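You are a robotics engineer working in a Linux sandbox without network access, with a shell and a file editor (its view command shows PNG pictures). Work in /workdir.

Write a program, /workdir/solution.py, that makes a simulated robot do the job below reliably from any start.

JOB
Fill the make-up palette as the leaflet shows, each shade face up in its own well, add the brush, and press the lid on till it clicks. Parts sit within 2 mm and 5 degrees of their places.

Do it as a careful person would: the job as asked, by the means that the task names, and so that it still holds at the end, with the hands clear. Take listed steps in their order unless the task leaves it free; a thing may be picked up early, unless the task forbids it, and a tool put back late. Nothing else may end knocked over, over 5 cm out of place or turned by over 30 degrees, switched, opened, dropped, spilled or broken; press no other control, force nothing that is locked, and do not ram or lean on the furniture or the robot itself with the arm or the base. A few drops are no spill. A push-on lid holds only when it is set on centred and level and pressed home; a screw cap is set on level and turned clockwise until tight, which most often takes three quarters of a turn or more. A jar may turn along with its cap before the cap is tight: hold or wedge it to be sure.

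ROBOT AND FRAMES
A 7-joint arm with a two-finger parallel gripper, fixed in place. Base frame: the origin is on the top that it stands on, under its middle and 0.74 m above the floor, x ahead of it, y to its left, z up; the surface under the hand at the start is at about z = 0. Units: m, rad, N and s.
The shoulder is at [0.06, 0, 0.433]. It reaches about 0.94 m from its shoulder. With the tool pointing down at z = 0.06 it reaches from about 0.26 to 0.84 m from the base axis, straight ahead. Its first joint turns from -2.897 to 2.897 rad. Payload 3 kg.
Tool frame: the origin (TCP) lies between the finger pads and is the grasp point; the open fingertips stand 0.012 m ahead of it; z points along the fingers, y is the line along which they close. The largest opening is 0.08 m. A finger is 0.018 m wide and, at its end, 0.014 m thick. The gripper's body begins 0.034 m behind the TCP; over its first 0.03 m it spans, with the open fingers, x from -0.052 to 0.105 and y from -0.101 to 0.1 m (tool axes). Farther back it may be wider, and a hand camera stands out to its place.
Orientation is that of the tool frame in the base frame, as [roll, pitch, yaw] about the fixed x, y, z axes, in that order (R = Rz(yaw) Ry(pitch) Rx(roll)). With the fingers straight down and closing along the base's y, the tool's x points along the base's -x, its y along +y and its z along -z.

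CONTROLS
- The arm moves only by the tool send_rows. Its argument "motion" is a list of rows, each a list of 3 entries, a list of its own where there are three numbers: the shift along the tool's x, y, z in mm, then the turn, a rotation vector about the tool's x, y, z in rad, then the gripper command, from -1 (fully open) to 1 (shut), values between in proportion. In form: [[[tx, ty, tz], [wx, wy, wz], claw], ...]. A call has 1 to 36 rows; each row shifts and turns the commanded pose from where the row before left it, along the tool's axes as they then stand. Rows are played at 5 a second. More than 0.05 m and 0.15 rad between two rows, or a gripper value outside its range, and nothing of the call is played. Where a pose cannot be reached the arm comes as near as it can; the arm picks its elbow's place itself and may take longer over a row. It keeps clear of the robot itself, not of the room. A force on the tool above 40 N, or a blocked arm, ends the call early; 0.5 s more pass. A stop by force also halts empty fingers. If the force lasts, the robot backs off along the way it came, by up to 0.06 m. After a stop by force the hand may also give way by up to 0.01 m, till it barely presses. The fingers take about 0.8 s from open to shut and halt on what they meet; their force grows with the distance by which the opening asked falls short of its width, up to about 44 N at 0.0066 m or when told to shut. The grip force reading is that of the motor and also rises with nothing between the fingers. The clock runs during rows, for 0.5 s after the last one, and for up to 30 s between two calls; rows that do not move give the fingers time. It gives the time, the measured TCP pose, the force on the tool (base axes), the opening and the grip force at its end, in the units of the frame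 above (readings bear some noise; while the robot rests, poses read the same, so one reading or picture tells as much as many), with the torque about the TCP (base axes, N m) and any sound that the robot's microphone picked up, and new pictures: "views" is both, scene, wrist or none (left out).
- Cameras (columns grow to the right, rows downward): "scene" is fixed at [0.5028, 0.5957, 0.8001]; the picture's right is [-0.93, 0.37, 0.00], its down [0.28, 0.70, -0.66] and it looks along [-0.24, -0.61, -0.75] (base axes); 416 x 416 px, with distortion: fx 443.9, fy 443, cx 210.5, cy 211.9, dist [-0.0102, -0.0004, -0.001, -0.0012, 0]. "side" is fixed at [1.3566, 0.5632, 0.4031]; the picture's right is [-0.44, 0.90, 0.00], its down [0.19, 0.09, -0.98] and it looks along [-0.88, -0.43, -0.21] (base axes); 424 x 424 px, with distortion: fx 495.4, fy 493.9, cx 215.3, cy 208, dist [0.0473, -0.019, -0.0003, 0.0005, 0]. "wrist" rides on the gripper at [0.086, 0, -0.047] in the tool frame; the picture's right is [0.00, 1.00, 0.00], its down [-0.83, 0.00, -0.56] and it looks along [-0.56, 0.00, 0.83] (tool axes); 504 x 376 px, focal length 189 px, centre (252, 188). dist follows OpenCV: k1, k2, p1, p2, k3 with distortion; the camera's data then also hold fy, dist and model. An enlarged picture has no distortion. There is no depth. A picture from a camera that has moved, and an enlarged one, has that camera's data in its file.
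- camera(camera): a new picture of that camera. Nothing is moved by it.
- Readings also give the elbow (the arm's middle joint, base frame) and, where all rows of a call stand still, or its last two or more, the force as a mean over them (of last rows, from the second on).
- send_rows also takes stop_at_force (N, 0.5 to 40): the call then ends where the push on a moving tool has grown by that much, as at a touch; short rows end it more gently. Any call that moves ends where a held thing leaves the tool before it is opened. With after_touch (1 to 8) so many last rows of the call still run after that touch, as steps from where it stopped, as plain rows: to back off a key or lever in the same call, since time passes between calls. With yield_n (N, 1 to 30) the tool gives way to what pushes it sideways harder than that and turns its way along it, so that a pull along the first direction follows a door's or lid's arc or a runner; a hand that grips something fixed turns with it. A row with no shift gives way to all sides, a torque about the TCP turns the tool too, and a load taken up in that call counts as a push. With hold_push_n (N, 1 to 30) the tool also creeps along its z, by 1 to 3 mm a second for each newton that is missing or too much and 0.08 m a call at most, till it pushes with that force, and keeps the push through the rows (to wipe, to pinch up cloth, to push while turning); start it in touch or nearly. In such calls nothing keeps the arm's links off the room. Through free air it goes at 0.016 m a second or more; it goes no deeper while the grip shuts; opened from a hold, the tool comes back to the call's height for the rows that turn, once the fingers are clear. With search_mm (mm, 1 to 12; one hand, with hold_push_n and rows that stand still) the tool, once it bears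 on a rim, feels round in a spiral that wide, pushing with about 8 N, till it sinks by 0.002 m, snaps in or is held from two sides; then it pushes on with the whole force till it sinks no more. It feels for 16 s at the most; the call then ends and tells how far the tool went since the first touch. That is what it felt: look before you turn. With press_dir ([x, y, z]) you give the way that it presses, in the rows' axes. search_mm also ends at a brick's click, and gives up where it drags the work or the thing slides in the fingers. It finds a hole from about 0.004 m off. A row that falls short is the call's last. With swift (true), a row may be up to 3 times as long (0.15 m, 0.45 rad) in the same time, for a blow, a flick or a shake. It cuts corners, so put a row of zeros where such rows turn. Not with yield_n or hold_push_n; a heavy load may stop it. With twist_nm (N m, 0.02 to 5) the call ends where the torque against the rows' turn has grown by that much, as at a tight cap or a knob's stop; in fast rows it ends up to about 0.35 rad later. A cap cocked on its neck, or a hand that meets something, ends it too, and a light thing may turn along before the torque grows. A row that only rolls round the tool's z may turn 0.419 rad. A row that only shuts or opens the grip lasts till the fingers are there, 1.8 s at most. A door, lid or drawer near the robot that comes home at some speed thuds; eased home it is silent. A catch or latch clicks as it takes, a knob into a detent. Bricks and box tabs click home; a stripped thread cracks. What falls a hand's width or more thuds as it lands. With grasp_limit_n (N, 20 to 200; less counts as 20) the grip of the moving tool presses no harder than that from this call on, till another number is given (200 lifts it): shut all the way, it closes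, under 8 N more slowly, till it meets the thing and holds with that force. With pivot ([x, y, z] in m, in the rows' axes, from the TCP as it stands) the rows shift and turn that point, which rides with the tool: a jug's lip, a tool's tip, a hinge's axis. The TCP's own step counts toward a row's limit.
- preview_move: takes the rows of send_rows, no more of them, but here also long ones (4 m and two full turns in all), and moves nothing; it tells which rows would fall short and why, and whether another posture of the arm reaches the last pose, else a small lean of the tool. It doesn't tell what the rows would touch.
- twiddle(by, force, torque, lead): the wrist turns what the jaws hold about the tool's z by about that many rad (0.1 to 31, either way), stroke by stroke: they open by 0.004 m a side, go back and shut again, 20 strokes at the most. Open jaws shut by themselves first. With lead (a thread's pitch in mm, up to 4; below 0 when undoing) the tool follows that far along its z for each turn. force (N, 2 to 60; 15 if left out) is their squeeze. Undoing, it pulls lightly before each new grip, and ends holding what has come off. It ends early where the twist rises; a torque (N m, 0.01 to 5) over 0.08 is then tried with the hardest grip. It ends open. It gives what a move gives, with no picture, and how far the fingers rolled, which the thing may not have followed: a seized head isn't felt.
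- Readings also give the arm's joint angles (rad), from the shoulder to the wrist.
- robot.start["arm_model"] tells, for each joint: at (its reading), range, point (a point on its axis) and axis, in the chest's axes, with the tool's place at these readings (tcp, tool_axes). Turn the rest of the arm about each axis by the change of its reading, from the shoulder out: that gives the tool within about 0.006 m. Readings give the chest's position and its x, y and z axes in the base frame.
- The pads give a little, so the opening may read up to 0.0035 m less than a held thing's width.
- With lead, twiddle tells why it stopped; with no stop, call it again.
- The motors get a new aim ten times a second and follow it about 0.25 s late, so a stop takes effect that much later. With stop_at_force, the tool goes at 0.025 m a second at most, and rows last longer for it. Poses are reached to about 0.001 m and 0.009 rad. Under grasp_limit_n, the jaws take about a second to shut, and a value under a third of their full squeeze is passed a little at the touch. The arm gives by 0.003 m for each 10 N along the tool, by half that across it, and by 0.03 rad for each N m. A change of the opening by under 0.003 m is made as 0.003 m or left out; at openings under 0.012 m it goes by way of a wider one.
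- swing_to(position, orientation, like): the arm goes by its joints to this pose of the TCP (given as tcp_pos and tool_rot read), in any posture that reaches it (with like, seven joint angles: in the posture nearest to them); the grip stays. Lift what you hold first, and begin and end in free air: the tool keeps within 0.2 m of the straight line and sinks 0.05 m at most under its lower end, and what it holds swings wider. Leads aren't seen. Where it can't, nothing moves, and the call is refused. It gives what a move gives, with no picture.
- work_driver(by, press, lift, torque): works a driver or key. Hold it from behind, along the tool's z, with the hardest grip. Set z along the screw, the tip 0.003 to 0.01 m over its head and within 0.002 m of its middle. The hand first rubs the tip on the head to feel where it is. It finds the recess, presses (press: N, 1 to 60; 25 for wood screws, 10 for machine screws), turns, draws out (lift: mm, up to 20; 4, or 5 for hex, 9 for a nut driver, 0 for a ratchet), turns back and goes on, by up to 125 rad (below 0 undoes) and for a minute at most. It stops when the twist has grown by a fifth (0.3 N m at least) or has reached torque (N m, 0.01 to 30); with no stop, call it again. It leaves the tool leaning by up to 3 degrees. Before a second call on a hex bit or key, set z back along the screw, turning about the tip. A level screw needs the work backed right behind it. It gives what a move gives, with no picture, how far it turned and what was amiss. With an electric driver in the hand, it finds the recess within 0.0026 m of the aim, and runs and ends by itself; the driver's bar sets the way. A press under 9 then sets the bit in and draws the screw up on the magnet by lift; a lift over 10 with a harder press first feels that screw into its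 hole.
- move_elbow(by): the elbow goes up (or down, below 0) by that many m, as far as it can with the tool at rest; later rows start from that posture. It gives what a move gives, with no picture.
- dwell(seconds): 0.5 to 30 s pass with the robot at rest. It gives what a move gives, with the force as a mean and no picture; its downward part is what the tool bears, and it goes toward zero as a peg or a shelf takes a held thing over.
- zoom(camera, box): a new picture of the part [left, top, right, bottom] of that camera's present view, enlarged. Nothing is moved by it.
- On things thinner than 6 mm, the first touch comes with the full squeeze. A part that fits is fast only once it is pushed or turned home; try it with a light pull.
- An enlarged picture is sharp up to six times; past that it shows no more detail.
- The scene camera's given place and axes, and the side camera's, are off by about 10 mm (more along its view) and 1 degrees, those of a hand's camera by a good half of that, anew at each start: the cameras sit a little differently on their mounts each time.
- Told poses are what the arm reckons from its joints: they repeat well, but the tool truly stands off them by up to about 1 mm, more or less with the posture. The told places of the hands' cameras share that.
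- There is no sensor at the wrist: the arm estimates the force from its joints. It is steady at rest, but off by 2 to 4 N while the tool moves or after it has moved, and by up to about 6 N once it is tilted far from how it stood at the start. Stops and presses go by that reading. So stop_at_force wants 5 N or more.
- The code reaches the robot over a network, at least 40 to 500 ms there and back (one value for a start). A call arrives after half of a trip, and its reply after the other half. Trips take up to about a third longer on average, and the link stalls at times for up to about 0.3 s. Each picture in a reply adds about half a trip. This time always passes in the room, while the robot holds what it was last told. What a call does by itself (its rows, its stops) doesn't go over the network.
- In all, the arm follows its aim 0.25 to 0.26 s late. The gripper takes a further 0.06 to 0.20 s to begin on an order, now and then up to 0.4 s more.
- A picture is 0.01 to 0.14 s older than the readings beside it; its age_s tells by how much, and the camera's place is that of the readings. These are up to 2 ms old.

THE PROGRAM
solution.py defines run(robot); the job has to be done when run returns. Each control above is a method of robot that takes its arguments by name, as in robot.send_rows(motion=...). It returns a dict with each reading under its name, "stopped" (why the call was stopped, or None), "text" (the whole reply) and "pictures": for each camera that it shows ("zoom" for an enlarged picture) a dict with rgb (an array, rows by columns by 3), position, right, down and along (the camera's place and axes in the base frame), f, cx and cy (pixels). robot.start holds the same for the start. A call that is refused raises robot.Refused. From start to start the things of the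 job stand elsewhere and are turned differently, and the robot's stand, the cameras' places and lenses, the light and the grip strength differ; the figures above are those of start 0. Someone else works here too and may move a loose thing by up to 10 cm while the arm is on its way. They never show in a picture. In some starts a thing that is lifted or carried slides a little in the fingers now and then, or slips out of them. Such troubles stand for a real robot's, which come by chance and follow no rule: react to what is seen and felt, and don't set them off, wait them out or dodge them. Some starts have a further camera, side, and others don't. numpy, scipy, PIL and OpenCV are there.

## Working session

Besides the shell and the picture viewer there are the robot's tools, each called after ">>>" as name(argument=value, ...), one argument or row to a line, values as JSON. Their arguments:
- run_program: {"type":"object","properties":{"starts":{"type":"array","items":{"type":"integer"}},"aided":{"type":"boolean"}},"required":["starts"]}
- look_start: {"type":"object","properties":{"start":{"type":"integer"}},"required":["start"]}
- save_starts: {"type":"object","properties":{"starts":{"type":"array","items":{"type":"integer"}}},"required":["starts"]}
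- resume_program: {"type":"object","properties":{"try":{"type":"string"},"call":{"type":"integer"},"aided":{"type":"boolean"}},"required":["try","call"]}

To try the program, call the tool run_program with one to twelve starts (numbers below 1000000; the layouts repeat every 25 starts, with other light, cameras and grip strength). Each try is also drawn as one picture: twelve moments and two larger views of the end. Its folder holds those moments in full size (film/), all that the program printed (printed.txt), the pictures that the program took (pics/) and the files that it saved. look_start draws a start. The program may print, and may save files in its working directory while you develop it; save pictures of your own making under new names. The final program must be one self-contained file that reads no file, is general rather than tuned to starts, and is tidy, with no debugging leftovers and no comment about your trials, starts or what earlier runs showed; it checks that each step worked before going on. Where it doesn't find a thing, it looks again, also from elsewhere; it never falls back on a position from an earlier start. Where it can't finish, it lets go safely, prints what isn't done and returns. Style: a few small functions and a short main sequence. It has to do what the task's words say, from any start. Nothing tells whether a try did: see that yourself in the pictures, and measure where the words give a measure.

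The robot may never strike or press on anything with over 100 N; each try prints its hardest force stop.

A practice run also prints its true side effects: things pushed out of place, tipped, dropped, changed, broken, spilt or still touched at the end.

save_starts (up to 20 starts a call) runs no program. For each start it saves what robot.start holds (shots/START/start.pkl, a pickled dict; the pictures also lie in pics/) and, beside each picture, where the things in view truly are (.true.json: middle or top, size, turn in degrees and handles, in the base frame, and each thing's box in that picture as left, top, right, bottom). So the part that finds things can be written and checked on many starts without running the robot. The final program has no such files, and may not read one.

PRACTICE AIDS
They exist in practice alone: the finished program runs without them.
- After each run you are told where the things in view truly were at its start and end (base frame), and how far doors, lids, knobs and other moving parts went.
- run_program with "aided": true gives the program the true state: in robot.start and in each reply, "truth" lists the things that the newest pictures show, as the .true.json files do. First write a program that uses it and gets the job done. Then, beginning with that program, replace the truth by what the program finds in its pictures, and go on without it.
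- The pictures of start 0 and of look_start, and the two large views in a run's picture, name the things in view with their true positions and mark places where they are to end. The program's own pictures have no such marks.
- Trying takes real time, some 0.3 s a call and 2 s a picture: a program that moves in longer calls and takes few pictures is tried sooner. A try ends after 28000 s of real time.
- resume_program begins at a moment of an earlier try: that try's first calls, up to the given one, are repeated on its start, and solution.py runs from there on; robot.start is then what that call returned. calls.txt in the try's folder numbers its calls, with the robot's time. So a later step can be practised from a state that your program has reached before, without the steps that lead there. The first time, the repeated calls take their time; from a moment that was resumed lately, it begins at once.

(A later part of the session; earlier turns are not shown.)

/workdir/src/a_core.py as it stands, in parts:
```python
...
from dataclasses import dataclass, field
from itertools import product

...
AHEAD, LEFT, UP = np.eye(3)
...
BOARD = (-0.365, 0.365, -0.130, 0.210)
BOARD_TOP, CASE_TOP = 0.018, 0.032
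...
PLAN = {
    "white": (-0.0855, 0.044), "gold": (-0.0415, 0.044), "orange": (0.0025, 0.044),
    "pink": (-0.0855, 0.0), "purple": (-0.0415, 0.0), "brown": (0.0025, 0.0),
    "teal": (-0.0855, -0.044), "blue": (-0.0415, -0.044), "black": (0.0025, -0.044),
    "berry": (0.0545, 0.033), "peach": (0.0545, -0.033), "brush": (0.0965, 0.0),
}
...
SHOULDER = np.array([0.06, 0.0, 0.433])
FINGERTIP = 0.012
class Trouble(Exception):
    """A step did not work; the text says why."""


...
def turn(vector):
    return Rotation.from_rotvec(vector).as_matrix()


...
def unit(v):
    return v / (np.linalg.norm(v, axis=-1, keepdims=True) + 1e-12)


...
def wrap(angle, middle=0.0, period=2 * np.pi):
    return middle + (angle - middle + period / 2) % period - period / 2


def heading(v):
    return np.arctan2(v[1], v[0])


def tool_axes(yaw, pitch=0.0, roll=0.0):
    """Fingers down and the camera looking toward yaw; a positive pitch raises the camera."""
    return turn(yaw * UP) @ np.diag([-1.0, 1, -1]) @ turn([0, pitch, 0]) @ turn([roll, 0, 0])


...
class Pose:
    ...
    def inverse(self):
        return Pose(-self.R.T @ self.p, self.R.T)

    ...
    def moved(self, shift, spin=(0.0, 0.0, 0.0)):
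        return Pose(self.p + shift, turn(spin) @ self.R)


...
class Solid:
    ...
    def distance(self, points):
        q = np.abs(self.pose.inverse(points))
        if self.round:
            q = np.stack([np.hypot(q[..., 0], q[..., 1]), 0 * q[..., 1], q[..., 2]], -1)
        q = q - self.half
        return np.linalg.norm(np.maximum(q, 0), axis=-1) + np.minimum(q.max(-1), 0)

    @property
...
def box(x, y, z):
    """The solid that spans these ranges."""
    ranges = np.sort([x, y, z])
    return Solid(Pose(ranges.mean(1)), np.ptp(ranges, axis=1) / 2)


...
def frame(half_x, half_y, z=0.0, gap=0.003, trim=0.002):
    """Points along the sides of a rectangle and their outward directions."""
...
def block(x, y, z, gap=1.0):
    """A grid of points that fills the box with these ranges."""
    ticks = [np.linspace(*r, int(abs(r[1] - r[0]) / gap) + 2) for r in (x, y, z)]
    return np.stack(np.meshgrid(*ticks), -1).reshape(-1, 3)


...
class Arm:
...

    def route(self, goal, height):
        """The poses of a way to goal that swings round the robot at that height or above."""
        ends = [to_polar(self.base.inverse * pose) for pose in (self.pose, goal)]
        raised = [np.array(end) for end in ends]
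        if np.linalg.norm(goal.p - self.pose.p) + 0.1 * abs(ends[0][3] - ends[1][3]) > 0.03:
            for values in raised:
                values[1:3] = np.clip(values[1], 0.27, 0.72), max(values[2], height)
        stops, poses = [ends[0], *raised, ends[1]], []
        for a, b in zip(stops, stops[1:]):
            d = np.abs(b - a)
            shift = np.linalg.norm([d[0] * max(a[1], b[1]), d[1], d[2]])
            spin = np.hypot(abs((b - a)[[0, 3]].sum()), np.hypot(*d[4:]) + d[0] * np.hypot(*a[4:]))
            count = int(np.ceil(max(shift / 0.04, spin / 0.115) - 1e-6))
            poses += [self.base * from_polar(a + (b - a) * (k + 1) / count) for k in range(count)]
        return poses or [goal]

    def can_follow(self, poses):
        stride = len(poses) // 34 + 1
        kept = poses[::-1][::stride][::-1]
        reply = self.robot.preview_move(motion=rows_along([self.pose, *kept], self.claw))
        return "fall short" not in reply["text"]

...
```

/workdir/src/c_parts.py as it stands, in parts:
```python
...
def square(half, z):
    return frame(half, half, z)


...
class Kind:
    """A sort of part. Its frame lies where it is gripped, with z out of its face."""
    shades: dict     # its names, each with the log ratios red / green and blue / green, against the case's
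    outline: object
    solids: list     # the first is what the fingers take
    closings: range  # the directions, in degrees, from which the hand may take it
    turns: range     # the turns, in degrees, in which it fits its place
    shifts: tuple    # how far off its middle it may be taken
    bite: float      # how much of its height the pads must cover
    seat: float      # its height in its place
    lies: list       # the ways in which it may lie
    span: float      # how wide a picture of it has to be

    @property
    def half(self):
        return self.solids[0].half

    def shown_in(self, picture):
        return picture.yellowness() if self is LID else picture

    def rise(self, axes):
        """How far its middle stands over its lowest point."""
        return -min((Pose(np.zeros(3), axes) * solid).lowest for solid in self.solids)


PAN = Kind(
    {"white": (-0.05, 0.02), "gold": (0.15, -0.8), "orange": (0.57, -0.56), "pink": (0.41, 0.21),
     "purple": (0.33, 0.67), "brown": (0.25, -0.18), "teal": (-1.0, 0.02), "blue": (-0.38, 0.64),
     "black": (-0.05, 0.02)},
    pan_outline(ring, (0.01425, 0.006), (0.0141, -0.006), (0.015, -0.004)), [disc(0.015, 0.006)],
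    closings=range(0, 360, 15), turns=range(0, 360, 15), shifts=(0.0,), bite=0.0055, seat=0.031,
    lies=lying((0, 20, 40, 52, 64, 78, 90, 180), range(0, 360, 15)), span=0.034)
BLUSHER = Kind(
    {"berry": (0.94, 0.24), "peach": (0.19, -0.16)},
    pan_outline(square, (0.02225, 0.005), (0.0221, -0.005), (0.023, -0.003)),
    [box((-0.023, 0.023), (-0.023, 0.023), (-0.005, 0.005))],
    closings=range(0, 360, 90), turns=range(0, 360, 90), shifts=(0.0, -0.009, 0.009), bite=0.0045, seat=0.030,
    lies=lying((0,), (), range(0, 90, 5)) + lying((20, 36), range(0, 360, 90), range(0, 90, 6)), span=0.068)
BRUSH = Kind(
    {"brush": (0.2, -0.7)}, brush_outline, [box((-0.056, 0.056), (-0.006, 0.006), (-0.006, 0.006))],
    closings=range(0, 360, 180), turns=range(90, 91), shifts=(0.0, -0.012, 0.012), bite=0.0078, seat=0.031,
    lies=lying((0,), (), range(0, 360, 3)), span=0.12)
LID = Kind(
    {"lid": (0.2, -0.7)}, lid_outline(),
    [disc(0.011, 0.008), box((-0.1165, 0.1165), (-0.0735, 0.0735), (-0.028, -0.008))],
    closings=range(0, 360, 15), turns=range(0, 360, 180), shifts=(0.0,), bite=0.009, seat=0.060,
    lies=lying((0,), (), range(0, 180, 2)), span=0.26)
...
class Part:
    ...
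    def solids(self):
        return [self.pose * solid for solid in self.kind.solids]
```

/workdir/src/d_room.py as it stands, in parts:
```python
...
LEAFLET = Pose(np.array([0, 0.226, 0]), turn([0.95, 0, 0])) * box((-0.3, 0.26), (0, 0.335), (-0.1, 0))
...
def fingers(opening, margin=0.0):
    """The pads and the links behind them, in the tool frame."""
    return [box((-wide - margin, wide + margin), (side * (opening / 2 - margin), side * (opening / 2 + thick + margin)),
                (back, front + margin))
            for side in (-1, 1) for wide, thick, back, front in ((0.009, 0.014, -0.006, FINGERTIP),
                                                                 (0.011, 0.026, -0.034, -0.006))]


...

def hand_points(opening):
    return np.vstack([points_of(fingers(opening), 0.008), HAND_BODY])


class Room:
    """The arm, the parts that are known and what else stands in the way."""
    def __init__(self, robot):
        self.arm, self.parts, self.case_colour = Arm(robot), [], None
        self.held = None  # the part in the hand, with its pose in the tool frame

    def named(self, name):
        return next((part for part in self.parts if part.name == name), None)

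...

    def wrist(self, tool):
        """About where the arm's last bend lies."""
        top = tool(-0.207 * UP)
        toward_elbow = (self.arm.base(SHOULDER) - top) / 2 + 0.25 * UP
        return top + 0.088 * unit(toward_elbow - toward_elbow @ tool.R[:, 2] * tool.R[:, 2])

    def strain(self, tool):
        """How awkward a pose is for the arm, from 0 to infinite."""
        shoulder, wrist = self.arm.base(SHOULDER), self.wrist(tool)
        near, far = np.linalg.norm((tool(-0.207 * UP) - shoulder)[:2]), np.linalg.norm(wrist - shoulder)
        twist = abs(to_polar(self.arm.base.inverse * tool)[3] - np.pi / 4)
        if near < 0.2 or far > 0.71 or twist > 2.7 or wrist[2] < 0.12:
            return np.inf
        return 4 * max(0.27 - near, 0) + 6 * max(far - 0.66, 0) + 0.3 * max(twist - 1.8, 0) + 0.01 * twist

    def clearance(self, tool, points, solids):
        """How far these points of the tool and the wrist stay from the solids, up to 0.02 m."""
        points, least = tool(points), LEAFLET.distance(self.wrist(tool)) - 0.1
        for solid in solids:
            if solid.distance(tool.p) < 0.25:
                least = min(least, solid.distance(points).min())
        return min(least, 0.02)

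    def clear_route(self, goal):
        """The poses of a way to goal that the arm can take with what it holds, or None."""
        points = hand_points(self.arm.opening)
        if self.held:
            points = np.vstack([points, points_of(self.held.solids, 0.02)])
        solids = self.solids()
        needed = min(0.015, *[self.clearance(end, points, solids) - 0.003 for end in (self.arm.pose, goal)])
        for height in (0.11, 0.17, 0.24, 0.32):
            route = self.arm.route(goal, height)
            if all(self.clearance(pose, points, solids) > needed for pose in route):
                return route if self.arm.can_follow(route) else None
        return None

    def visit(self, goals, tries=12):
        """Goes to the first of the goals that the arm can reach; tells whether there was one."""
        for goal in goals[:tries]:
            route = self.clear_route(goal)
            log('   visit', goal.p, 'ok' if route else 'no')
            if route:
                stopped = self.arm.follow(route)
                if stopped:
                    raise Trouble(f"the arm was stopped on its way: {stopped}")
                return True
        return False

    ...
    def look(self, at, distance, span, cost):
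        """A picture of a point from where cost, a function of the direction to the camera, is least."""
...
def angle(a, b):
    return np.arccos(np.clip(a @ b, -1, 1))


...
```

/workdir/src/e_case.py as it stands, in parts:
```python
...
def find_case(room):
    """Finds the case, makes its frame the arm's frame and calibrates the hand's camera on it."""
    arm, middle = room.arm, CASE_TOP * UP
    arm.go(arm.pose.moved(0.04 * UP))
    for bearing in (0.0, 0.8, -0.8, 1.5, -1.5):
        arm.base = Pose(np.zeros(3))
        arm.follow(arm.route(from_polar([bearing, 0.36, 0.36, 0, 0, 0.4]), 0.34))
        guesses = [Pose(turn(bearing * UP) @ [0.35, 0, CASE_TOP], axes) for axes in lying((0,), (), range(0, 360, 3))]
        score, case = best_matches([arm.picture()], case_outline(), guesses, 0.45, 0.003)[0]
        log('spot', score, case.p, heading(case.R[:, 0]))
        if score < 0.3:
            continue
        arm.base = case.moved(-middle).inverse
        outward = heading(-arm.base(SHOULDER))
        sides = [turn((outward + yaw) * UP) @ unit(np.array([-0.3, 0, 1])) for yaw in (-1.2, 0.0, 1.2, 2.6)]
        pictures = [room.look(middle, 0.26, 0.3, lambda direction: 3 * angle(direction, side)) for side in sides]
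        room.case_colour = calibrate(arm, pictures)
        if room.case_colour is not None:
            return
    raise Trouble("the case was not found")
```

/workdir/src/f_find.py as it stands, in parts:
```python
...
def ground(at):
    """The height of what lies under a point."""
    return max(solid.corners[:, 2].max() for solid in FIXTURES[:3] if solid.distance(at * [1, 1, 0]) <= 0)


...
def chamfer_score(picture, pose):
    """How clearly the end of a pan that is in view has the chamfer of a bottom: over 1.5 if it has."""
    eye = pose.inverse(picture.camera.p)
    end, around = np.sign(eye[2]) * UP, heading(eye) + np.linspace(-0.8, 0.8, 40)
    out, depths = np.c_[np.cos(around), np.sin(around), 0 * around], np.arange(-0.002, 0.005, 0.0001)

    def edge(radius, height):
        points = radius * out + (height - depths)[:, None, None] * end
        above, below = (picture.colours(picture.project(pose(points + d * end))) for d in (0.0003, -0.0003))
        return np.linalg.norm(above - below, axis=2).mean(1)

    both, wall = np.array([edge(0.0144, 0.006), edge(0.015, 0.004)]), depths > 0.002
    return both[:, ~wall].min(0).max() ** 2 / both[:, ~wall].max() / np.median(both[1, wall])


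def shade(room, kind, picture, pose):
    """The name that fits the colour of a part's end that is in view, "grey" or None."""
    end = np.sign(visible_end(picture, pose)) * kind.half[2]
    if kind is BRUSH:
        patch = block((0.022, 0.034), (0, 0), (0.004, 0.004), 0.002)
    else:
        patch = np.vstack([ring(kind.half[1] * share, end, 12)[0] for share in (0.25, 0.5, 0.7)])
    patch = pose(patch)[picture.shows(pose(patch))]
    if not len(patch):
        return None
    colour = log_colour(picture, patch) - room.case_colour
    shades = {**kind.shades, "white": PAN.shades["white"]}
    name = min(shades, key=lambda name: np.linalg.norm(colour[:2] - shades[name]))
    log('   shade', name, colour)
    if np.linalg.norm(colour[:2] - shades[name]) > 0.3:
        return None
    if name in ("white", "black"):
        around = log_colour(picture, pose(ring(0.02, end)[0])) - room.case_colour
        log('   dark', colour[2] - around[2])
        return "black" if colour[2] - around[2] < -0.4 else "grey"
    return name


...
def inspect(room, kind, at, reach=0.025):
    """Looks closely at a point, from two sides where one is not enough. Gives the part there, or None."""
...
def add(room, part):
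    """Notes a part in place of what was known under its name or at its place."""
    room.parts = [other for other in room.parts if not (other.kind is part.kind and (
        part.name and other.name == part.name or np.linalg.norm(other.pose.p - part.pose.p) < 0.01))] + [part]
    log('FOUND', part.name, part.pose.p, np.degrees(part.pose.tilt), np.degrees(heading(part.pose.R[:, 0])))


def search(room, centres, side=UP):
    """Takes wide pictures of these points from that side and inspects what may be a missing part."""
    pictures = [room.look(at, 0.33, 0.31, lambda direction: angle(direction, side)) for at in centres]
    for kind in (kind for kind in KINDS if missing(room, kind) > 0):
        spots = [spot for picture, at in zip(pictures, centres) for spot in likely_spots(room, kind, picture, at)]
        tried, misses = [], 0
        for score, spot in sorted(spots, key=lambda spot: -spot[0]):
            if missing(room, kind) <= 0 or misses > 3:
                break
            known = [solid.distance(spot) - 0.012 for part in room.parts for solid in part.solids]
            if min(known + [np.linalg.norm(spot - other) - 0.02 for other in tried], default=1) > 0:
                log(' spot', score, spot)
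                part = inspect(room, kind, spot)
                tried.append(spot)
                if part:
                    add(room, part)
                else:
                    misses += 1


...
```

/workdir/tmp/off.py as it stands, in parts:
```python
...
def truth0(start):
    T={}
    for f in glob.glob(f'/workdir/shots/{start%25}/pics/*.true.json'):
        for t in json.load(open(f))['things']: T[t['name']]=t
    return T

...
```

```bash
cd /workdir; python3 - <<'E'
s=open('src/a_core.py').read()
s=s.replace('''    """A step did not work; the text says why."""
''','''    """A step did not work; the text says why."""
''')
s=s.replace('''    def route(self, goal, height):''','''    def raise_elbow(self):
        """Brings the elbow back up where it has swung far to the side."""
        if abs(self.reply["joint angles"][2]) > 0.7:
            log('   elbow', np.array(self.reply["joint angles"]), np.array(self.reply["elbow"]))
            self.reply = self.robot.move_elbow(by=0.3)
            log('     ->', np.array(self.reply["joint angles"]), np.array(self.reply["elbow"]), self.reply["t"])

    def route(self, goal, height):''')
open('src/a_core.py','w').write(s)

s=open('src/c_parts.py').read()
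s=s.replace('''    closings: range  # the directions, in degrees, from which the hand may take it
    turns: range     # the turns, in degrees, in which it fits its place
''','''    turns: range     # the turns, in degrees, that leave it as it is
    closings: range  # the further directions, in degrees, from which the hand may take it
''')
s=s.replace('closings=range(0, 360, 15), turns=range(0, 360, 15),','turns=range(0, 360, 15), closings=range(1),')
s=s.replace('closings=range(0, 360, 90), turns=range(0, 360, 90),','turns=range(0, 360, 90), closings=range(1),')
s=s.replace('closings=range(0, 360, 180), turns=range(90, 91),','turns=range(1), closings=range(0, 360, 180),')
s=s.replace('closings=range(0, 360, 15), turns=range(0, 360, 180),','turns=range(0, 360, 180), closings=range(0, 180, 15),')
s=s.replace('''    def shown_in(self''','''    @property
    def width(self):
        return 2 * self.half[1]

    def shown_in(self''')
s=s.replace('''        return [self.pose * solid for solid in self.kind.solids]
''','''        return [self.pose * solid for solid in self.kind.solids]

    @property
    def goal(self):
        yaw = np.pi / 2 if self.kind is BRUSH else 0.0
        return Pose(np.array([*PLAN.get(self.name, (0, 0)), self.kind.seat]), turn(yaw * UP))
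''')
open('src/c_parts.py','w').write(s)

s=open('src/d_room.py').read()
s=s.replace('''        self.held = None  # the part in the hand, with its pose in the tool frame
''','''        self.held = None  # the part in the hand, with its pose in the tool frame
        self.failed = []  # tool poses that did not work
''')
s=s.replace('''    def clear_route(self, goal):
        """The poses of a way to goal that the arm can take with what it holds, or None."""''','''    def clear_route(self, goal, onward):
        """The poses of a way to goal that the arm can take with what it holds and go on from, or None."""''')
s=s.replace("return route if self.arm.can_follow(route) else None","return route if self.arm.can_follow([*route, *onward]) else None")
s=s.replace('''    def visit(self, goals, tries=12):
        """Goes to the first of the goals that the arm can reach; tells whether there was one."""
        for goal in goals[:tries]:
            route = self.clear_route(goal)
''','''    def visit(self, goals, onward=()):
        """Goes to the first of the goals that the arm can reach; tells whether there was one."""
        self.arm.raise_elbow()
        for goal in goals[:12]:
            route = self.clear_route(goal, onward)
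''')
open('src/d_room.py','w').write(s)

s=open('src/e_case.py').read()
s=s.replace("unit(np.array([-0.3, 0, 1])) for yaw in (-1.2, 0.0, 1.2, 2.6)]","unit(np.array([0.5, 0, 1])) for yaw in (-1.7, -0.6, 0.6, 1.7)]")
s=s.replace("room.look(middle, 0.26, 0.3,","room.look(middle, 0.27, 0.3,")
open('src/e_case.py','w').write(s)

s=open('src/f_find.py').read()
s=s.replace("block((0.022, 0.034), (0, 0), (0.004, 0.004), 0.002)","block((0.02, 0.032), (-0.004, 0.004), (0.004, 0.004), 0.002)")
s=s.replace("edge(0.0144, 0.006)","edge(0.0141, 0.006)")
s=s.replace('''                part = inspect(room, kind, spot)
                tried.append(spot)
                if part:
                    add(room, part)
                else:
                    misses += 1
''','''                tried.append(spot)
                misses += not find_at(room, kind, spot)
''')
s=s.replace('''def search(room, centres''','''def find_at(room, kind, at, reach=0.025):
    """Notes and gives the part that lies at a point, if there is one and the camera can get there."""
    try:
        part = inspect(room, kind, at, reach)
    except Trouble as why:
        log('   no look', why)
        return None
    if part:
        add(room, part)
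    return part


def search(room, centres''')
open('src/f_find.py','w').write(s)
E
cat > src/g_plan.py <<'E'
# ---------------------------------------------------------------- choosing how to grip
# A hold is the pose of a part in the tool frame.

PAD = box((-0.009, 0.009), (-1, 1), (-0.006, FINGERTIP))
RELEASE = 0.005  # how much wider than a part the fingers open to leave it in its well


def free_height(kind, hold):
    """How far the fingertips stay above the bottom of the part that they hold."""
    tips = block((-0.009, 0.009), (-kind.width / 2 - 0.014, kind.width / 2 + 0.014), (FINGERTIP, FINGERTIP))
    return hold.inverse(tips)[:, 2].min() + kind.half[2]


def slant(hold):
    """The angle between the fingers and the way into the well."""
    return np.arccos(np.clip(-hold.R[2, 2], -1, 1))


def holds(kind):
    """All holds in which the pads cover enough of a part, each with a cost."""
    height = np.linspace(-1, 1, 49)[:, None] * kind.half[2] * UP
    pitches = np.radians(range(-180, 180, 5) if kind in (PAN, BLUSHER) else range(-20, 45, 10))
    for closing, shift, pitch, aside, depth in product(np.radians(kind.closings), kind.shifts, pitches,
                                                       (0, -0.004, 0.004), (0.001, 0.002, 0.003, 0.0045, 0.006, 0.008)):
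        axes = tool_axes(closing, pitch).T
        hold = Pose(np.array([aside, 0, FINGERTIP - depth]) - axes @ (shift * AHEAD), axes)
        cover = 2 * kind.half[2] * np.mean(PAD.distance(hold(height + shift * AHEAD)) < 0)
        if cover >= kind.bite and depth > 0.004 * abs(np.sin(pitch)):
            yield 120 * max(kind.bite + 0.0015 - cover, 0) + 10 * abs(shift) + 10 * abs(aside), hold


def best_tool(room, targets, hold, opening, solids):
    """The cheapest pose of the tool, with its cost, that has a part in this hold at one of the targets."""
    options, best, points = [], (np.inf, None), hand_points(opening)
    for cost, target in targets:
        tool = target * hold.inverse
        if tool.R[2, 2] < -0.55 and abs(tool.R[2, 1]) < 0.5:
            again = sum(np.linalg.norm(other.p - tool.p) < 0.01 and np.trace(other.R.T @ tool.R) > 2.85
                        for other in room.failed)
            options.append((cost + room.strain(tool) + 0.2 * angle(tool.R[:, 2], -UP) + abs(tool.R[2, 1]) + 2 * again, tool))
    for cost, tool in sorted(options, key=lambda option: option[0]):
        if cost >= best[0]:
            break
        gap = room.clearance(tool, points, solids)
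        if gap > 0.0008:
            above = room.clearance(backed(tool, 0.03), points, solids)
            cost += 100 * max(0.004 - gap, 0) + 100 * max(0.006 - above, 0) if above > 0.002 else np.inf
            best = min(best, (cost, tool), key=lambda option: option[0])
    return best


def backed(tool, distance):
    return tool.moved(-distance * tool.R[:, 2])


def alike(kind, pose):
    """The poses that a part cannot be told from, as targets."""
    return [(0.0, Pose(pose.p, pose.R @ turn(np.radians(degrees) * UP))) for degrees in kind.turns]


def way_in(room, part, hold):
    """Cost and pose of the tool that holds a part as deep in its place as the fingers allow."""
    kind, best = part.kind, (np.inf, None)
    free = free_height(kind, hold)
    if part.name is None or slant(hold) > 0.55 or free < 0.0025:
        return best
    lowest = max(CASE_TOP + 0.0015 - free + kind.half[2], kind.seat)
    for lift in (0.0, 0.003) if kind is BRUSH else (0.0,):
        target = Pose(np.array([*part.goal.p[:2], lowest + lift]), part.goal.R)
        cost, tool = best_tool(room, alike(kind, target), hold, kind.width + RELEASE, room.solids(part))
        best = min(best, (cost + 100 * lift + 0.3 * slant(hold) + 150 * max(0.005 - free, 0), tool), key=lambda option: option[0])
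    return best


def free_spots(room, part):
    """A few points on the board, well within reach, with much room around them."""
    spots = block((-0.32, 0.32), (-0.09, 0.17), (0.024, 0.024), 0.02)
    space = np.min([solid.distance(spots) for solid in room.solids(part)[2:]], axis=0)
    radius = np.linalg.norm((spots - room.arm.base(SHOULDER))[:, :2], axis=1)
    merit, chosen = np.minimum(space, 0.04 + part.kind.span) - 0.5 * np.maximum(np.abs(radius - 0.46) - 0.08, 0), []
    for _ in range(3):
        chosen.append(spots[merit.argmax()])
        merit[np.linalg.norm(spots - chosen[-1], axis=1) < 0.06] = -1
    return chosen


def way_down(room, part, hold, spots):
    """Cost and pose of the tool that sets a part on the board, so that it will lie nearer to face up."""
    kind, targets = part.kind, []
    across = hold.inverse.R[:, 1]
    for tilt, cost in {0: 0.0, 15: 0.1, 30: 0.25, 45: 0.5, 76: 1.7, 90: 1.5, 104: 1.7, 180: 4.0}.items():
        for sign in (-1, 1) if tilt % 180 else (1,):
            axes = turn(sign * np.radians(tilt) * across)
            if (tilt < 20 or kind in (PAN, BLUSHER)) and (axes @ hold.R.T)[2, 2] < -0.55:
                targets += [(2 + cost, Pose(np.array([*spot[:2], BOARD_TOP + kind.rise(axes)]), turn(yaw * UP) @ axes))
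                            for spot in spots for yaw in np.radians(range(0, 360, 30))]
    return best_tool(room, targets, hold, kind.width + 0.012, room.solids(part))


def plan_grip(room, part):
    """The hold, the tool's pose and the opening with which a part is best taken."""
    kind, solids, spots = part.kind, room.solids(), free_spots(room, part)
    best = np.inf, None
    for direct in (True, False):
        for cost, hold in sorted(holds(kind), key=lambda option: option[0] + 0.3 * direct * slant(option[1])):
            if cost + (0.3 * slant(hold) if direct else 2) >= best[0] or (direct and slant(hold) > 0.55):
                continue
            for spare in (0.014, 0.007):
                taking, tool = best_tool(room, alike(kind, part.pose), hold, kind.width + spare, solids)
                if tool:
                    total = cost + taking + 20 * (0.014 - spare)
                    if total < best[0]:
                        total += (way_in(room, part, hold) if direct else way_down(room, part, hold, spots))[0]
                        total += 0 if direct else 40 * (hold.p[2] - 0.004)
                        best = min(best, (total, (hold, tool, kind.width + spare, direct)), key=lambda option: option[0])
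                    break
    if best[1] is None:
        raise Trouble("no grip is free")
    log('  plan', part.name, 'cost', best[0], 'direct', best[1][3], 'slant', np.degrees(slant(best[1][0])), 'hold', best[1][0].p * 1e3,
        'lean', np.degrees(angle(best[1][1].R[:, 2], -UP)), 'open', best[1][2], 'free', free_height(kind, best[1][0]) * 1e3)
    return best[1]


E
cat > tmp/plan_test.py <<'E'
exec(open('/workdir/tmp/off.py').read())
class FakeArm:
    opening=0.08
def room_of(st):
    T=truth0(st)
    if 'empty palette case' in T: b=T['empty palette case']; case=Pose(np.array([*b['centre'][:2],0]),turn(np.radians(b['yaw'])*UP))
    else:
        b=T['palette work board']; case=Pose(np.array([*b['centre'][:2],0]),turn(np.radians(b['yaw'])*UP))*Pose(np.array([0,-0.04,0]))
    room=Room.__new__(Room); room.arm=FakeArm(); room.arm.base=case.inverse; room.parts=[]; room.failed=[]; room.held=None
    for k,t in T.items():
        kind=PAN if 'eyeshadow pan' in k else BLUSHER if 'blusher' in k else BRUSH if 'brush' in k else LID if 'lid' in k else None
        if not kind: continue
        pose=room.arm.base*Pose(np.array(t['centre']),turn(np.radians(t['yaw'])*UP)); tilt=np.radians(t['tilt']) if kind in (PAN,BLUSHER) else 0
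        if 0.2<tilt<1.3:
            x,y=pose.p[:2]; d=[(abs(x-BOARD[0]),-AHEAD),(abs(x-BOARD[1]),AHEAD),(abs(y-BOARD[2]),-LEFT),(abs(y-BOARD[3]),LEFT)]
            out=min(d,key=lambda e:e[0])[1]; pose=Pose(pose.p,turn(heading(out)*UP)@turn(tilt*LEFT))
        elif tilt>=1.3: pose=Pose(pose.p,pose.R@turn(tilt*LEFT))
        if kind is LID: pose=pose.moved(0.01*UP)
        room.parts.append(Part(kind,pose,{'small':'brush','clear':'lid'}.get(k.split()[0],k.split()[0])))
    return room
if __name__=='__main__':
  log=lambda *a:None
  for st in map(int,sys.argv[1:]):
    room=room_of(st); out=[]; t0=time.time()
    for name in [*PLAN,'lid']:
        part=room.named(name)
        if not part: out.append(name+':?'); continue
        s=f'{name}'+(f'[{np.degrees(part.pose.tilt):.0f}]' if part.pose.tilt>0.1 else '')+':'
        for k in range(4):
            try: hold,tool,op,direct=plan_grip(room,part)
            except Trouble: s+='NOGRIP'; break
            s+=f'{np.degrees(np.arctan2(hold.R[0,2],-hold.R[2,2])):.0f}'+('n' if op<part.kind.width+0.01 else '')
            if direct: s+=f'h{free_height(part.kind,hold)*1e3:.0f}'; break
            c,t=way_down(room,part,hold,free_spots(room,part)); p=t*hold; tl=np.degrees(p.tilt); s+=f'>({tl:.0f})'
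            R=turn(heading(p.R[:,0])*UP) if tl<60 else turn(heading(p.R[:,2])*UP)@turn((np.pi/2 if tl<120 else np.pi)*LEFT)
            part.pose=Pose(np.array([*p.p[:2],BOARD_TOP+part.kind.rise(R)]),R)
        part.pose=part.goal; out.append(s)
    print(st,f'{time.time()-t0:.0f}s',' '.join(out),flush=True)
E
(python3 tmp/plan_test.py 0 9 > tmp/o1.txt 2>&1 &  python3 tmp/plan_test.py 5 12 > tmp/o2.txt 2>&1; wait); cat tmp/o1.txt tmp/o2.txt
```

```text
0 111s white:0h5 gold:0h5 orange:0h5 pink:0h5 purple[43]:0h5 brown:NOGRIP teal:0h5 blue:0h5 black:10h4 berry:NOGRIP peach:NOGRIP brush:10>(15)0h4 lid:0h5
9 222s white[177]:-175>(180)160>(104)85>(30)0h5 gold:0h5 orange:0h5 pink:0h5 purple[177]:-180>(180)155>(104)85>(30)0h5 brown:0h5 teal:0h5 blue:0h5 black:10h4 berry:NOGRIP peach:NOGRIP brush:0>(0)10h3 lid:0h5
5 81s white[90]:NOGRIP gold:0h5 orange:0h5 pink:15h3 purple:0h5 brown:0h5 teal:0h5 blue:0h5 black:0h5 berry:-10h3 peach[38]:0h4 brush:0h4 lid:0h5
12 108s white[48]:-60>(30)0h5 gold:0h5 orange:0h5 pink:0h5 purple:0h5 brown:0h5 teal:0h5 blue:0h5 black:0h5 berry[33]:0h4 peach[38]:NOGRIP brush:-20n>(15)0h4 lid:0h5
```

```bash
cd /workdir; cat > tmp/why.py <<'E'
__name__='x'
exec(open('/workdir/tmp/plan_test.py').read())
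for a in sys.argv[1:]:
    st,name=a.split(':'); room=room_of(int(st))
    for n in PLAN:
        if n==name: break
        if room.named(n): room.named(n).pose=room.named(n).goal
    part=room.named(name); kind=part.kind; solids=room.solids(); res=[]
    print(a,'at',part.pose.p.round(3),'base',room.arm.base.inverse(part.pose.p).round(3),'shoulder',room.arm.base(SHOULDER).round(3),'tilt',np.degrees(part.pose.tilt).round())
    pts=hand_points(kind.width+0.007)
    for c,h in holds(kind):
        if abs(h.p[0])>0.003 and kind is PAN: continue
        for _,t in alike(kind,part.pose):
            tool=t*h.inverse
            if tool.R[2,2]<-0.55 and abs(tool.R[2,1])<0.5:
                s=room.strain(tool)
                if s<np.inf:
                    d=[so.distance(tool(pts)) for so in solids]; k=int(np.argmin([x.min() for x in d]))
                    res.append((d[k].min(),k,pts[d[k].argmin()],s,h,tool))
    print('   feasible strain',len(res))
    for g,k,p,s,h,tool in sorted(res,key=lambda r:-r[0])[:3]:
        print('   gap',round(g*1e3,1),'solid',k,'pt',(p*1e3).round(),'strain',round(s,2),'phi',np.degrees(np.arctan2(h.R[0,2],-h.R[2,2])).round(),'above',round(room.clearance(backed(tool,.03),pts,solids)*1e3,1),'in',way_in(room,part,h)[0],'down',way_down(room,part,h,free_spots(room,part))[0])
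E
python3 tmp/why.py 0:brown 0:berry 0:peach 9:berry 9:peach 5:white 12:peach
```

```text
0:brown at [-0.035 -0.154  0.006] base [0.21  0.052 0.006] shoulder [ 0.107 -0.223  0.433] tilt 0.0
   feasible strain 726
   gap -2.9 solid 2 pt [-55. -20. -55.] strain 0.1 phi 35.0 above 3.7 in inf down 2.2679539468953314
   gap -3.7 solid 9 pt [  34. -104.  -55.] strain 0.14 phi 30.0 above 7.2 in inf down 2.1528912962565703
   gap -3.7 solid 2 pt [-55. -20. -55.] strain 0.09 phi 35.0 above 5.0 in inf down 2.1922941995498144
0:berry at [ 0.27  -0.075  0.023] base [ 0.05  -0.22   0.023] shoulder [ 0.107 -0.223  0.433] tilt 0.0
   feasible strain 1692
   gap 0.8 solid 1 pt [ -9. -40.  12.] strain 0.0 phi 30.0 above 15.1 in inf down 2.152647263410693
   gap 0.6 solid 9 pt [ 34. 104. -55.] strain 0.0 phi 25.0 above 10.4 in inf down 2.135208879164162
   gap 0.2 solid 1 pt [ -9. -40.  12.] strain 0.0 phi 25.0 above 10.1 in inf down 2.135211675772292
0:peach at [ 0.19  -0.075  0.023] base [ 0.107 -0.163  0.023] shoulder [ 0.107 -0.223  0.433] tilt 0.0
   feasible strain 1026
   gap -1.7 solid 1 pt [ -9. -40.  12.] strain 0.0 phi 55.0 above 6.6 in inf down 2.2400054023256963
   gap -1.7 solid 1 pt [ -9. -40.  12.] strain 0.0 phi 55.0 above 7.1 in inf down 2.2398652646901462
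   gap -1.7 solid 1 pt [ -9. -40.  12.] strain 0.0 phi 50.0 above 8.6 in inf down 2.2224236224835847
9:berry at [ 0.27  -0.075  0.023] base [ 0.05  -0.22   0.023] shoulder [ 0.107 -0.223  0.433] tilt 0.0
   feasible strain 1692
   gap 0.8 solid 1 pt [ -9. -40.  12.] strain 0.0 phi 30.0 above 15.1 in inf down 2.152647263410693
   gap 0.6 solid 9 pt [ 34. 104. -55.] strain 0.0 phi 25.0 above 10.4 in inf down 2.135208879164162
   gap 0.2 solid 1 pt [ -9. -40.  12.] strain 0.0 phi 25.0 above 10.1 in inf down 2.135211675772292
9:peach at [ 0.19  -0.075  0.023] base [ 0.107 -0.163  0.023] shoulder [ 0.107 -0.223  0.433] tilt 0.0
   feasible strain 1026
   gap -1.7 solid 1 pt [ -9. -40.  12.] strain 0.0 phi 55.0 above 6.6 in inf down 2.2400054023256963
   gap -1.7 solid 1 pt [ -9. -40.  12.] strain 0.0 phi 55.0 above 9.1 in inf down 2.2398652646901462
   gap -1.7 solid 1 pt [ -9. -40.  12.] strain 0.0 phi 50.0 above 8.6 in inf down 2.2224236224835847
5:white at [-0.035 -0.145  0.015] base [ 0.435 -0.121  0.015] shoulder [ 0.34  -0.266  0.433] tilt 90.0
   feasible strain 490
   gap -2.6 solid 1 pt [ -9. -19.  12.] strain 0.0 phi 90.0 above 16.5 in inf down 2.6578290300430756
   gap -2.6 solid 1 pt [-9. 19. 12.] strain 0.29 phi -90.0 above 16.5 in inf down 3.500819023647577
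   gap -3.3 solid 1 pt [  9. -19.  12.] strain 0.0 phi 85.0 above 16.2 in inf down 2.569814251426584
12:peach at [ 0.374 -0.02   0.018] base [0.246 0.026 0.018] shoulder [ 0.4   -0.206  0.433] tilt 38.0
   feasible strain 1032
   gap -8.6 solid 9 pt [-34. 104. -78.] strain 0.14 phi 70.0 above -13.0 in inf down 2.3898644475181348
   gap -8.8 solid 1 pt [ 91. -20. -36.] strain 0.39 phi -70.0 above -13.0 in inf down 2.5876160567138182
   gap -8.8 solid 9 pt [ -34. -104.  -55.] strain 0.38 phi -70.0 above -13.0 in inf down 2.5876654882448435
```

```bash
cd /workdir; python3 - <<'E'
s=open('src/a_core.py').read()
s=s.replace("from itertools import product","from functools import cache\nfrom itertools import product")
s=s.replace('''        q = np.abs(self.pose.inverse(points))
        if self.round:
            q = np.stack([np.hypot(q[..., 0], q[..., 1]), 0 * q[..., 1], q[..., 2]], -1)
        q = q - self.half
        return np.linalg.norm(np.maximum(q, 0), axis=-1) + np.minimum(q.max(-1), 0)
''','''        x, y, z = np.abs((points - self.pose.p) @ self.pose.R).T
        if self.round:
            x, y = np.hypot(x, y), 0 * y
        q = np.array([x - self.half[0], y - self.half[1], z - self.half[2]])
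        return np.sqrt(np.square(np.maximum(q, 0)).sum(0)) + np.minimum(q.max(0), 0)
''')
s=s.replace('''    @property
    def lowest(self):
        rise = np.abs(self.pose.R[2]) * self.half
        return self.pose.p[2] - rise[2] - (np.hypot(*rise[:2]) if self.round else rise[:2].sum())
''','''    def reach(self, direction):
        """How far it reaches in a direction."""
        own = np.abs(direction @ self.pose.R) * self.half
        return self.pose.p @ direction + own[2] + (np.hypot(*own[:2]) if self.round else own[:2].sum())
''')
s=s.replace('''    @property
    def corners(self):
        return self.pose(np.array(list(product((-1, 1), repeat=3))) * self.half)

''','')
open('src/a_core.py','w').write(s)
s=open('src/f_find.py').read()
s=s.replace("solid.corners[:, 2].max()","solid.reach(UP)")
open('src/f_find.py','w').write(s)
s=open('src/c_parts.py').read()
s=s.replace("return -min((Pose(np.zeros(3), axes) * solid).lowest for solid in self.solids)","return max(solid.reach(-axes[2]) for solid in self.solids)")
s=s.replace('''    @property
    def width(self):
        return 2 * self.half[1]
''','''    def width(self, hold):
        """How wide it is between the fingers."""
        return round(2 * self.solids[0].reach(hold.R[1]), 4)
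''')
s=s.replace("turns=range(0, 360, 90), closings=range(1),","turns=range(0, 360, 90), closings=range(0, 90, 45),")
s=s.replace("turns=range(0, 360, 15), closings=range(1),","turns=range(0, 360, 10), closings=range(1),")
open('src/c_parts.py','w').write(s)
s=open('src/d_room.py').read()
s=s.replace("def hand_points(opening):","@cache\ndef hand_points(opening):")
a=s.index("    def wrist(self"); b=s.index("    def clear_route")
s=s[:a]+'''    def wrist(self, tool):
        """About where the arm's last bend lies."""
        along = tool.R[:, 2]
        top = tool.p - 0.207 * along
        toward_elbow = (self.arm.base(SHOULDER) - top) / 2 + 0.25 * UP
        return top + 0.088 * unit(toward_elbow - toward_elbow @ along * along)

    def strain(self, tool):
        """How awkward a pose is for the arm, from 0 to infinite."""
        shoulder, wrist = self.arm.base(SHOULDER), self.wrist(tool)
        outward = tool.p - 0.207 * tool.R[:, 2] - shoulder
        near, far = np.hypot(*outward[:2]), np.linalg.norm(wrist - shoulder)
        twist = abs(wrap(heading(tool.R[:, 1]) - heading(outward) - 0.75 * np.pi))
        if near < 0.2 or far > 0.71 or twist > 2.7 or wrist[2] < 0.12:
            return np.inf
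        return 4 * max(0.27 - near, 0) + 6 * max(far - 0.66, 0) + 0.3 * max(twist - 1.8, 0) + 0.01 * twist

    def clearance(self, tool, points, solids, enough=-np.inf):
        """How far these points of the tool and the wrist stay from the solids, up to 0.02 m."""
        points, least = tool(points), LEAFLET.distance(self.wrist(tool)) - 0.1
        for solid in solids:
            if least > enough and np.abs(tool.p - solid.pose.p).max() < 0.2 + 2 * solid.half.max():
                least = min(least, solid.distance(points).min())
        return min(least, 0.02)

'''+s[b:]
open('src/d_room.py','w').write(s)
E
cat > src/g_plan.py <<'E'
# ---------------------------------------------------------------- choosing how to grip
# A hold is the pose of a part in the tool frame.

PAD = box((-0.009, 0.009), (-1, 1), (-0.006, FINGERTIP))
RELEASE = 0.005  # how much wider than a part the fingers open to leave it in its well


def cheapest(*options):
    return min(options, key=lambda option: option[0])


def backed(tool, distance):
    return tool.moved(-distance * tool.R[:, 2])


def free_height(kind, hold):
    """How far the fingertips stay above the bottom of the part that they hold."""
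    side = kind.width(hold) / 2 + 0.014
    return hold.inverse(block((-0.009, 0.009), (-side, side), (FINGERTIP, FINGERTIP)))[:, 2].min() + kind.half[2]


def slant(hold):
    """The angle between the fingers and the way into the well."""
    return angle(hold.R[:, 2], -UP)


def fits_in(kind, hold):
    """Whether a part can go into its place in this hold."""
    return slant(hold) < 0.55 and free_height(kind, hold) > 0.0018 and kind.width(hold) < 2.2 * kind.half[1]


@cache
def holds(kind):
    """All holds in which the pads cover enough of a part, each with a cost, the cheapest first."""
    found, height = [], np.linspace(-1, 1, 49)[:, None] * kind.half[2] * UP
    pitches = np.radians(range(-180, 180, 5) if kind in (PAN, BLUSHER) else range(-20, 45, 10))
    for closing, shift, pitch, aside, depth in product(
            np.radians(kind.closings), kind.shifts, pitches, (0, -0.004, 0.004, -0.007, 0.007),
            (-0.001, 0.0, 0.001, 0.002, 0.003, 0.0045, 0.006, 0.008)):
        axes = tool_axes(closing, pitch).T
        hold = Pose(np.array([aside, 0, FINGERTIP - depth]) - axes @ (shift * AHEAD), axes)
        cover = 2 * kind.half[2] * np.mean(PAD.distance(hold(height + shift * AHEAD)) < 0)
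        flat_sides = kind in (BLUSHER, BRUSH) and abs(np.sin(closing)) < 0.1
        if cover >= kind.bite and (flat_sides or not shift and abs(aside) < 0.005 and depth > 0.005 * np.sin(pitch) ** 4 - 0.0011):
            cost = 120 * max(kind.bite + 0.0015 - cover, 0) + 10 * abs(shift) + 10 * abs(aside)
            if fits_in(kind, hold):
                cost += 0.3 * slant(hold) + 150 * max(0.005 - free_height(kind, hold), 0)
            else:
                cost += 1 + 30 * (0.008 - depth) + 20 * (kind.width(hold) - 2 * kind.half[1])
            found.append((cost, hold))
    return sorted(found, key=lambda option: option[0])


def best_tool(room, targets, hold, opening, solids, limit=np.inf):
    """The cheapest pose of the tool, with its cost, that has a part in this hold at one of the targets."""
    options, best, points, back = [], (limit, None), hand_points(opening), hold.inverse
    for cost, target in targets:
        tool = target * back
        if tool.R[2, 2] < -0.55 and abs(tool.R[2, 1]) < 0.5:
            again = sum(np.linalg.norm(other.p - tool.p) < 0.01 and np.trace(other.R.T @ tool.R) > 2.85
                        for other in room.failed)
            options.append((cost + room.strain(tool) + 0.2 * angle(tool.R[:, 2], -UP) + abs(tool.R[2, 1]) + 2 * again, tool))
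    for cost, tool in sorted(options, key=lambda option: option[0]):
        if cost >= best[0]:
            break
        gap = room.clearance(tool, points, solids, 0.0008)
        above = gap > 0.0008 and room.clearance(backed(tool, 0.03), points, solids)
        if above > 0.002:
            best = cheapest(best, (cost + 100 * max(0.004 - gap, 0) + 100 * max(0.006 - above, 0), tool))
    return best if best[1] else (np.inf, None)


@cache
def symmetries(kind):
    return [turn(np.radians(degrees) * UP) for degrees in kind.turns]


def alike(kind, pose):
    """The poses that a part cannot be told from, as targets."""
    return [(0.0, Pose(pose.p, pose.R @ axes)) for axes in symmetries(kind)]


def way_in(room, part, hold):
    """Cost and pose of the tool that holds a part as deep in its place as the fingers allow."""
    kind, goal = part.kind, part.goal
    if part.name is None or not fits_in(kind, hold):
        return np.inf, None
    lowest = max(CASE_TOP + 0.0015 - free_height(kind, hold) + kind.half[2], kind.seat)
    targets = [(100 * lift, pose) for lift in ((0.0, 0.003) if kind is BRUSH else (0.0,))
               for _, pose in alike(kind, goal.moved((lowest + lift - kind.seat) * UP))]
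    return best_tool(room, targets, hold, kind.width(hold) + RELEASE, room.solids(part))


def free_spots(room, part):
    """A few points on the board, well within reach, with much room around them."""
    spots = block((-0.32, 0.32), (-0.09, 0.17), (0.024, 0.024), 0.02)
    space = np.min([solid.distance(spots) for solid in room.solids(part)[2:]], axis=0)
    radius = np.linalg.norm((spots - room.arm.base(SHOULDER))[:, :2], axis=1)
    merit, chosen = np.minimum(space, 0.04 + part.kind.span) - 0.5 * np.maximum(np.abs(radius - 0.46) - 0.08, 0), []
    for _ in range(3):
        chosen.append(spots[merit.argmax()])
        merit[np.linalg.norm(spots - chosen[-1], axis=1) < 0.06] = -1
    return chosen


def way_down(room, part, hold, spots, limit=np.inf):
    """Cost and pose of the tool that sets a part on the board, so that it will lie nearer to face up."""
    kind, targets = part.kind, []
    for tilt, cost in {0: 1.0, 15: 1.1, 30: 1.25, 45: 1.5, 76: 2.7, 90: 2.5, 104: 2.7, 180: 5.0}.items():
        for sign in (-1, 1) if tilt % 180 else (1,):
            axes = turn(sign * np.radians(tilt) * hold.R[1])
            if cost < limit and (tilt < 20 or kind in (PAN, BLUSHER)) and axes[2] @ hold.R[2] < -0.55:
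                height = BOARD_TOP + kind.rise(axes)
                targets += [(cost, Pose(np.array([*spot[:2], height]), yaw @ axes))
                            for yaw in symmetries(PAN)[::3] for spot in spots]
    return best_tool(room, targets, hold, kind.width(hold) + 0.012, room.solids(part), limit)


def plan_grip(room, part):
    """The hold, the tool's pose and the opening with which a part is best taken."""
    kind, solids, spots, best = part.kind, room.solids(), free_spots(room, part), (np.inf, None)
    for cost, hold in holds(kind):
        if cost + (not fits_in(kind, hold)) >= best[0]:
            continue
        for spare, extra in ((0.014, 0.0), (0.007, 0.15)):
            opening = min(kind.width(hold) + spare, 0.08)
            taking, tool = best_tool(room, alike(kind, part.pose), hold, opening, solids, best[0] - cost - extra)
            if tool:
                total, onward = cost + extra + taking, way_in(room, part, hold)[0]
                if onward == np.inf:
                    onward = fits_in(kind, hold) + way_down(room, part, hold, spots, best[0] - total)[0]
                best = cheapest(best, (total + onward, (hold, tool, opening)))
    if best[1] is None:
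        raise Trouble("no grip is free")
    log('  plan', part.name, 'cost', best[0], 'slant', np.degrees(slant(best[1][0])), 'hold', best[1][0].p * 1e3,
        'lean', np.degrees(angle(best[1][1].R[:, 2], -UP)), 'open', best[1][2], 'free', free_height(kind, best[1][0]) * 1e3)
    return best[1]


E
sed -i 's/try: hold,tool,op,direct=plan_grip(room,part)/try: hold,tool,op=plan_grip(room,part); direct=way_in(room,part,hold)[1]/; s/op<part.kind.width+0.01 else ..)/op<part.kind.width(hold)+0.01 else "")+("D" if part.kind.width(hold)>0.05 else "")/' tmp/plan_test.py; sed -i 's/kind.width+0.007/2*kind.half[1]+0.007/' tmp/why.py
(python3 tmp/plan_test.py 0 9 1 2 3 4 6 7 8 10 11 13 > tmp/o1.txt 2>&1 &  python3 tmp/plan_test.py 5 12 14 15 16 17 18 19 20 21 22 23 24 > tmp/o2.txt 2>&1; wait); cat tmp/o1.txt tmp/o2.txt | sed 's/ [a-z]*:0h5//g'
```

```text
0 21s purple[43]:0h5 brown:NOGRIP black:5h4 berry:30h4 peach:55>(15)0h5 brush:10>(15)0h4
9 39s white[177]:-140n>(104)85>(30)0h5 purple[177]:-180>(180)160>(104)85>(30)0h5 black:5h4 berry:30h4 peach:55>(15)0h5 brush:10h4
1 10s pink:-10h4 brown[43]:0h5 berry:-20h4 brush:0h4
2 8s brown[50]:-25h4 teal[52]:0h5 black[56]:-25h3 peach:-20h4 brush:NOGRIP
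3 18s black:5h4 berry:30h4 peach:55>(15)0h5 brush:20h3
4 11s brown[58]:-65>(30)0h5 teal[53]:0h5 berry:-15h4 brush:0h4
6 25s orange:-10h4 brown:10h4 blue:10h4 black:15h5 peach:55>(15)20h4 brush:NOGRIP
7 18s purple[56]:0h5 brown[90]:NOGRIP blue:NOGRIP black[49]:-15h5 peach:30D>(15)20h4 brush:-10h3
8 12s peach:55>(15)0h5 brush:0h4
10 13s brown[46]:0h5 berry:55>(15)0h5 peach:30h4 brush:0h4
11 17s white[49]:-65>(45)0h5 purple[177]:160>(104)70>(30)0h5 brush:0h4
13 11s brown[90]:NOGRIP peach:55>(15)0h5 brush:NOGRIP
5 11s white[90]:NOGRIP pink:15h5 berry:-20h4 peach[38]:0h5 brush:0h4
12 12s white[48]:-60>(30)0h5 berry[33]:0h5 peach[38]:NOGRIP brush:-20h3
14 16s white[177]:160>(104)85>(30)0h5 berry:30h4 peach:-15h4 brush:0h4
15 10s teal[44]:-60>(30)0h5 blue[55]:0h5 black:-25h4 berry:-15h4 brush:0h4
16 9s berry:30h4 peach:-15h4 brush:0h4
17 29s white[49]:-25h4 orange[55]:0h5 brown:10h4 teal[177]:160>(104)85>(30)0h5 blue:NOGRIP black:15h5 peach:30D>(15)20h4 brush:30h3
18 11s orange[45]:-55>(30)0h5 pink:-15h5 black:-20h4 berry:-15h4 brush:0h4
Traceback (most recent call last):
  File "/workdir/tmp/plan_test.py", line 24, in <module>
    room=room_of(st); out=[]; t0=time.time()
  File "/workdir/tmp/plan_test.py", line 8, in room_of
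    b=T['palette work board']; case=Pose(np.array([*b['centre'][:2],0]),turn(np.radians(b['yaw'])*UP))*Pose(np.array([0,-0.04,0]))
      ~^^^^^^^^^^^^^^^^^^^^^^
KeyError: 'palette work board'
```

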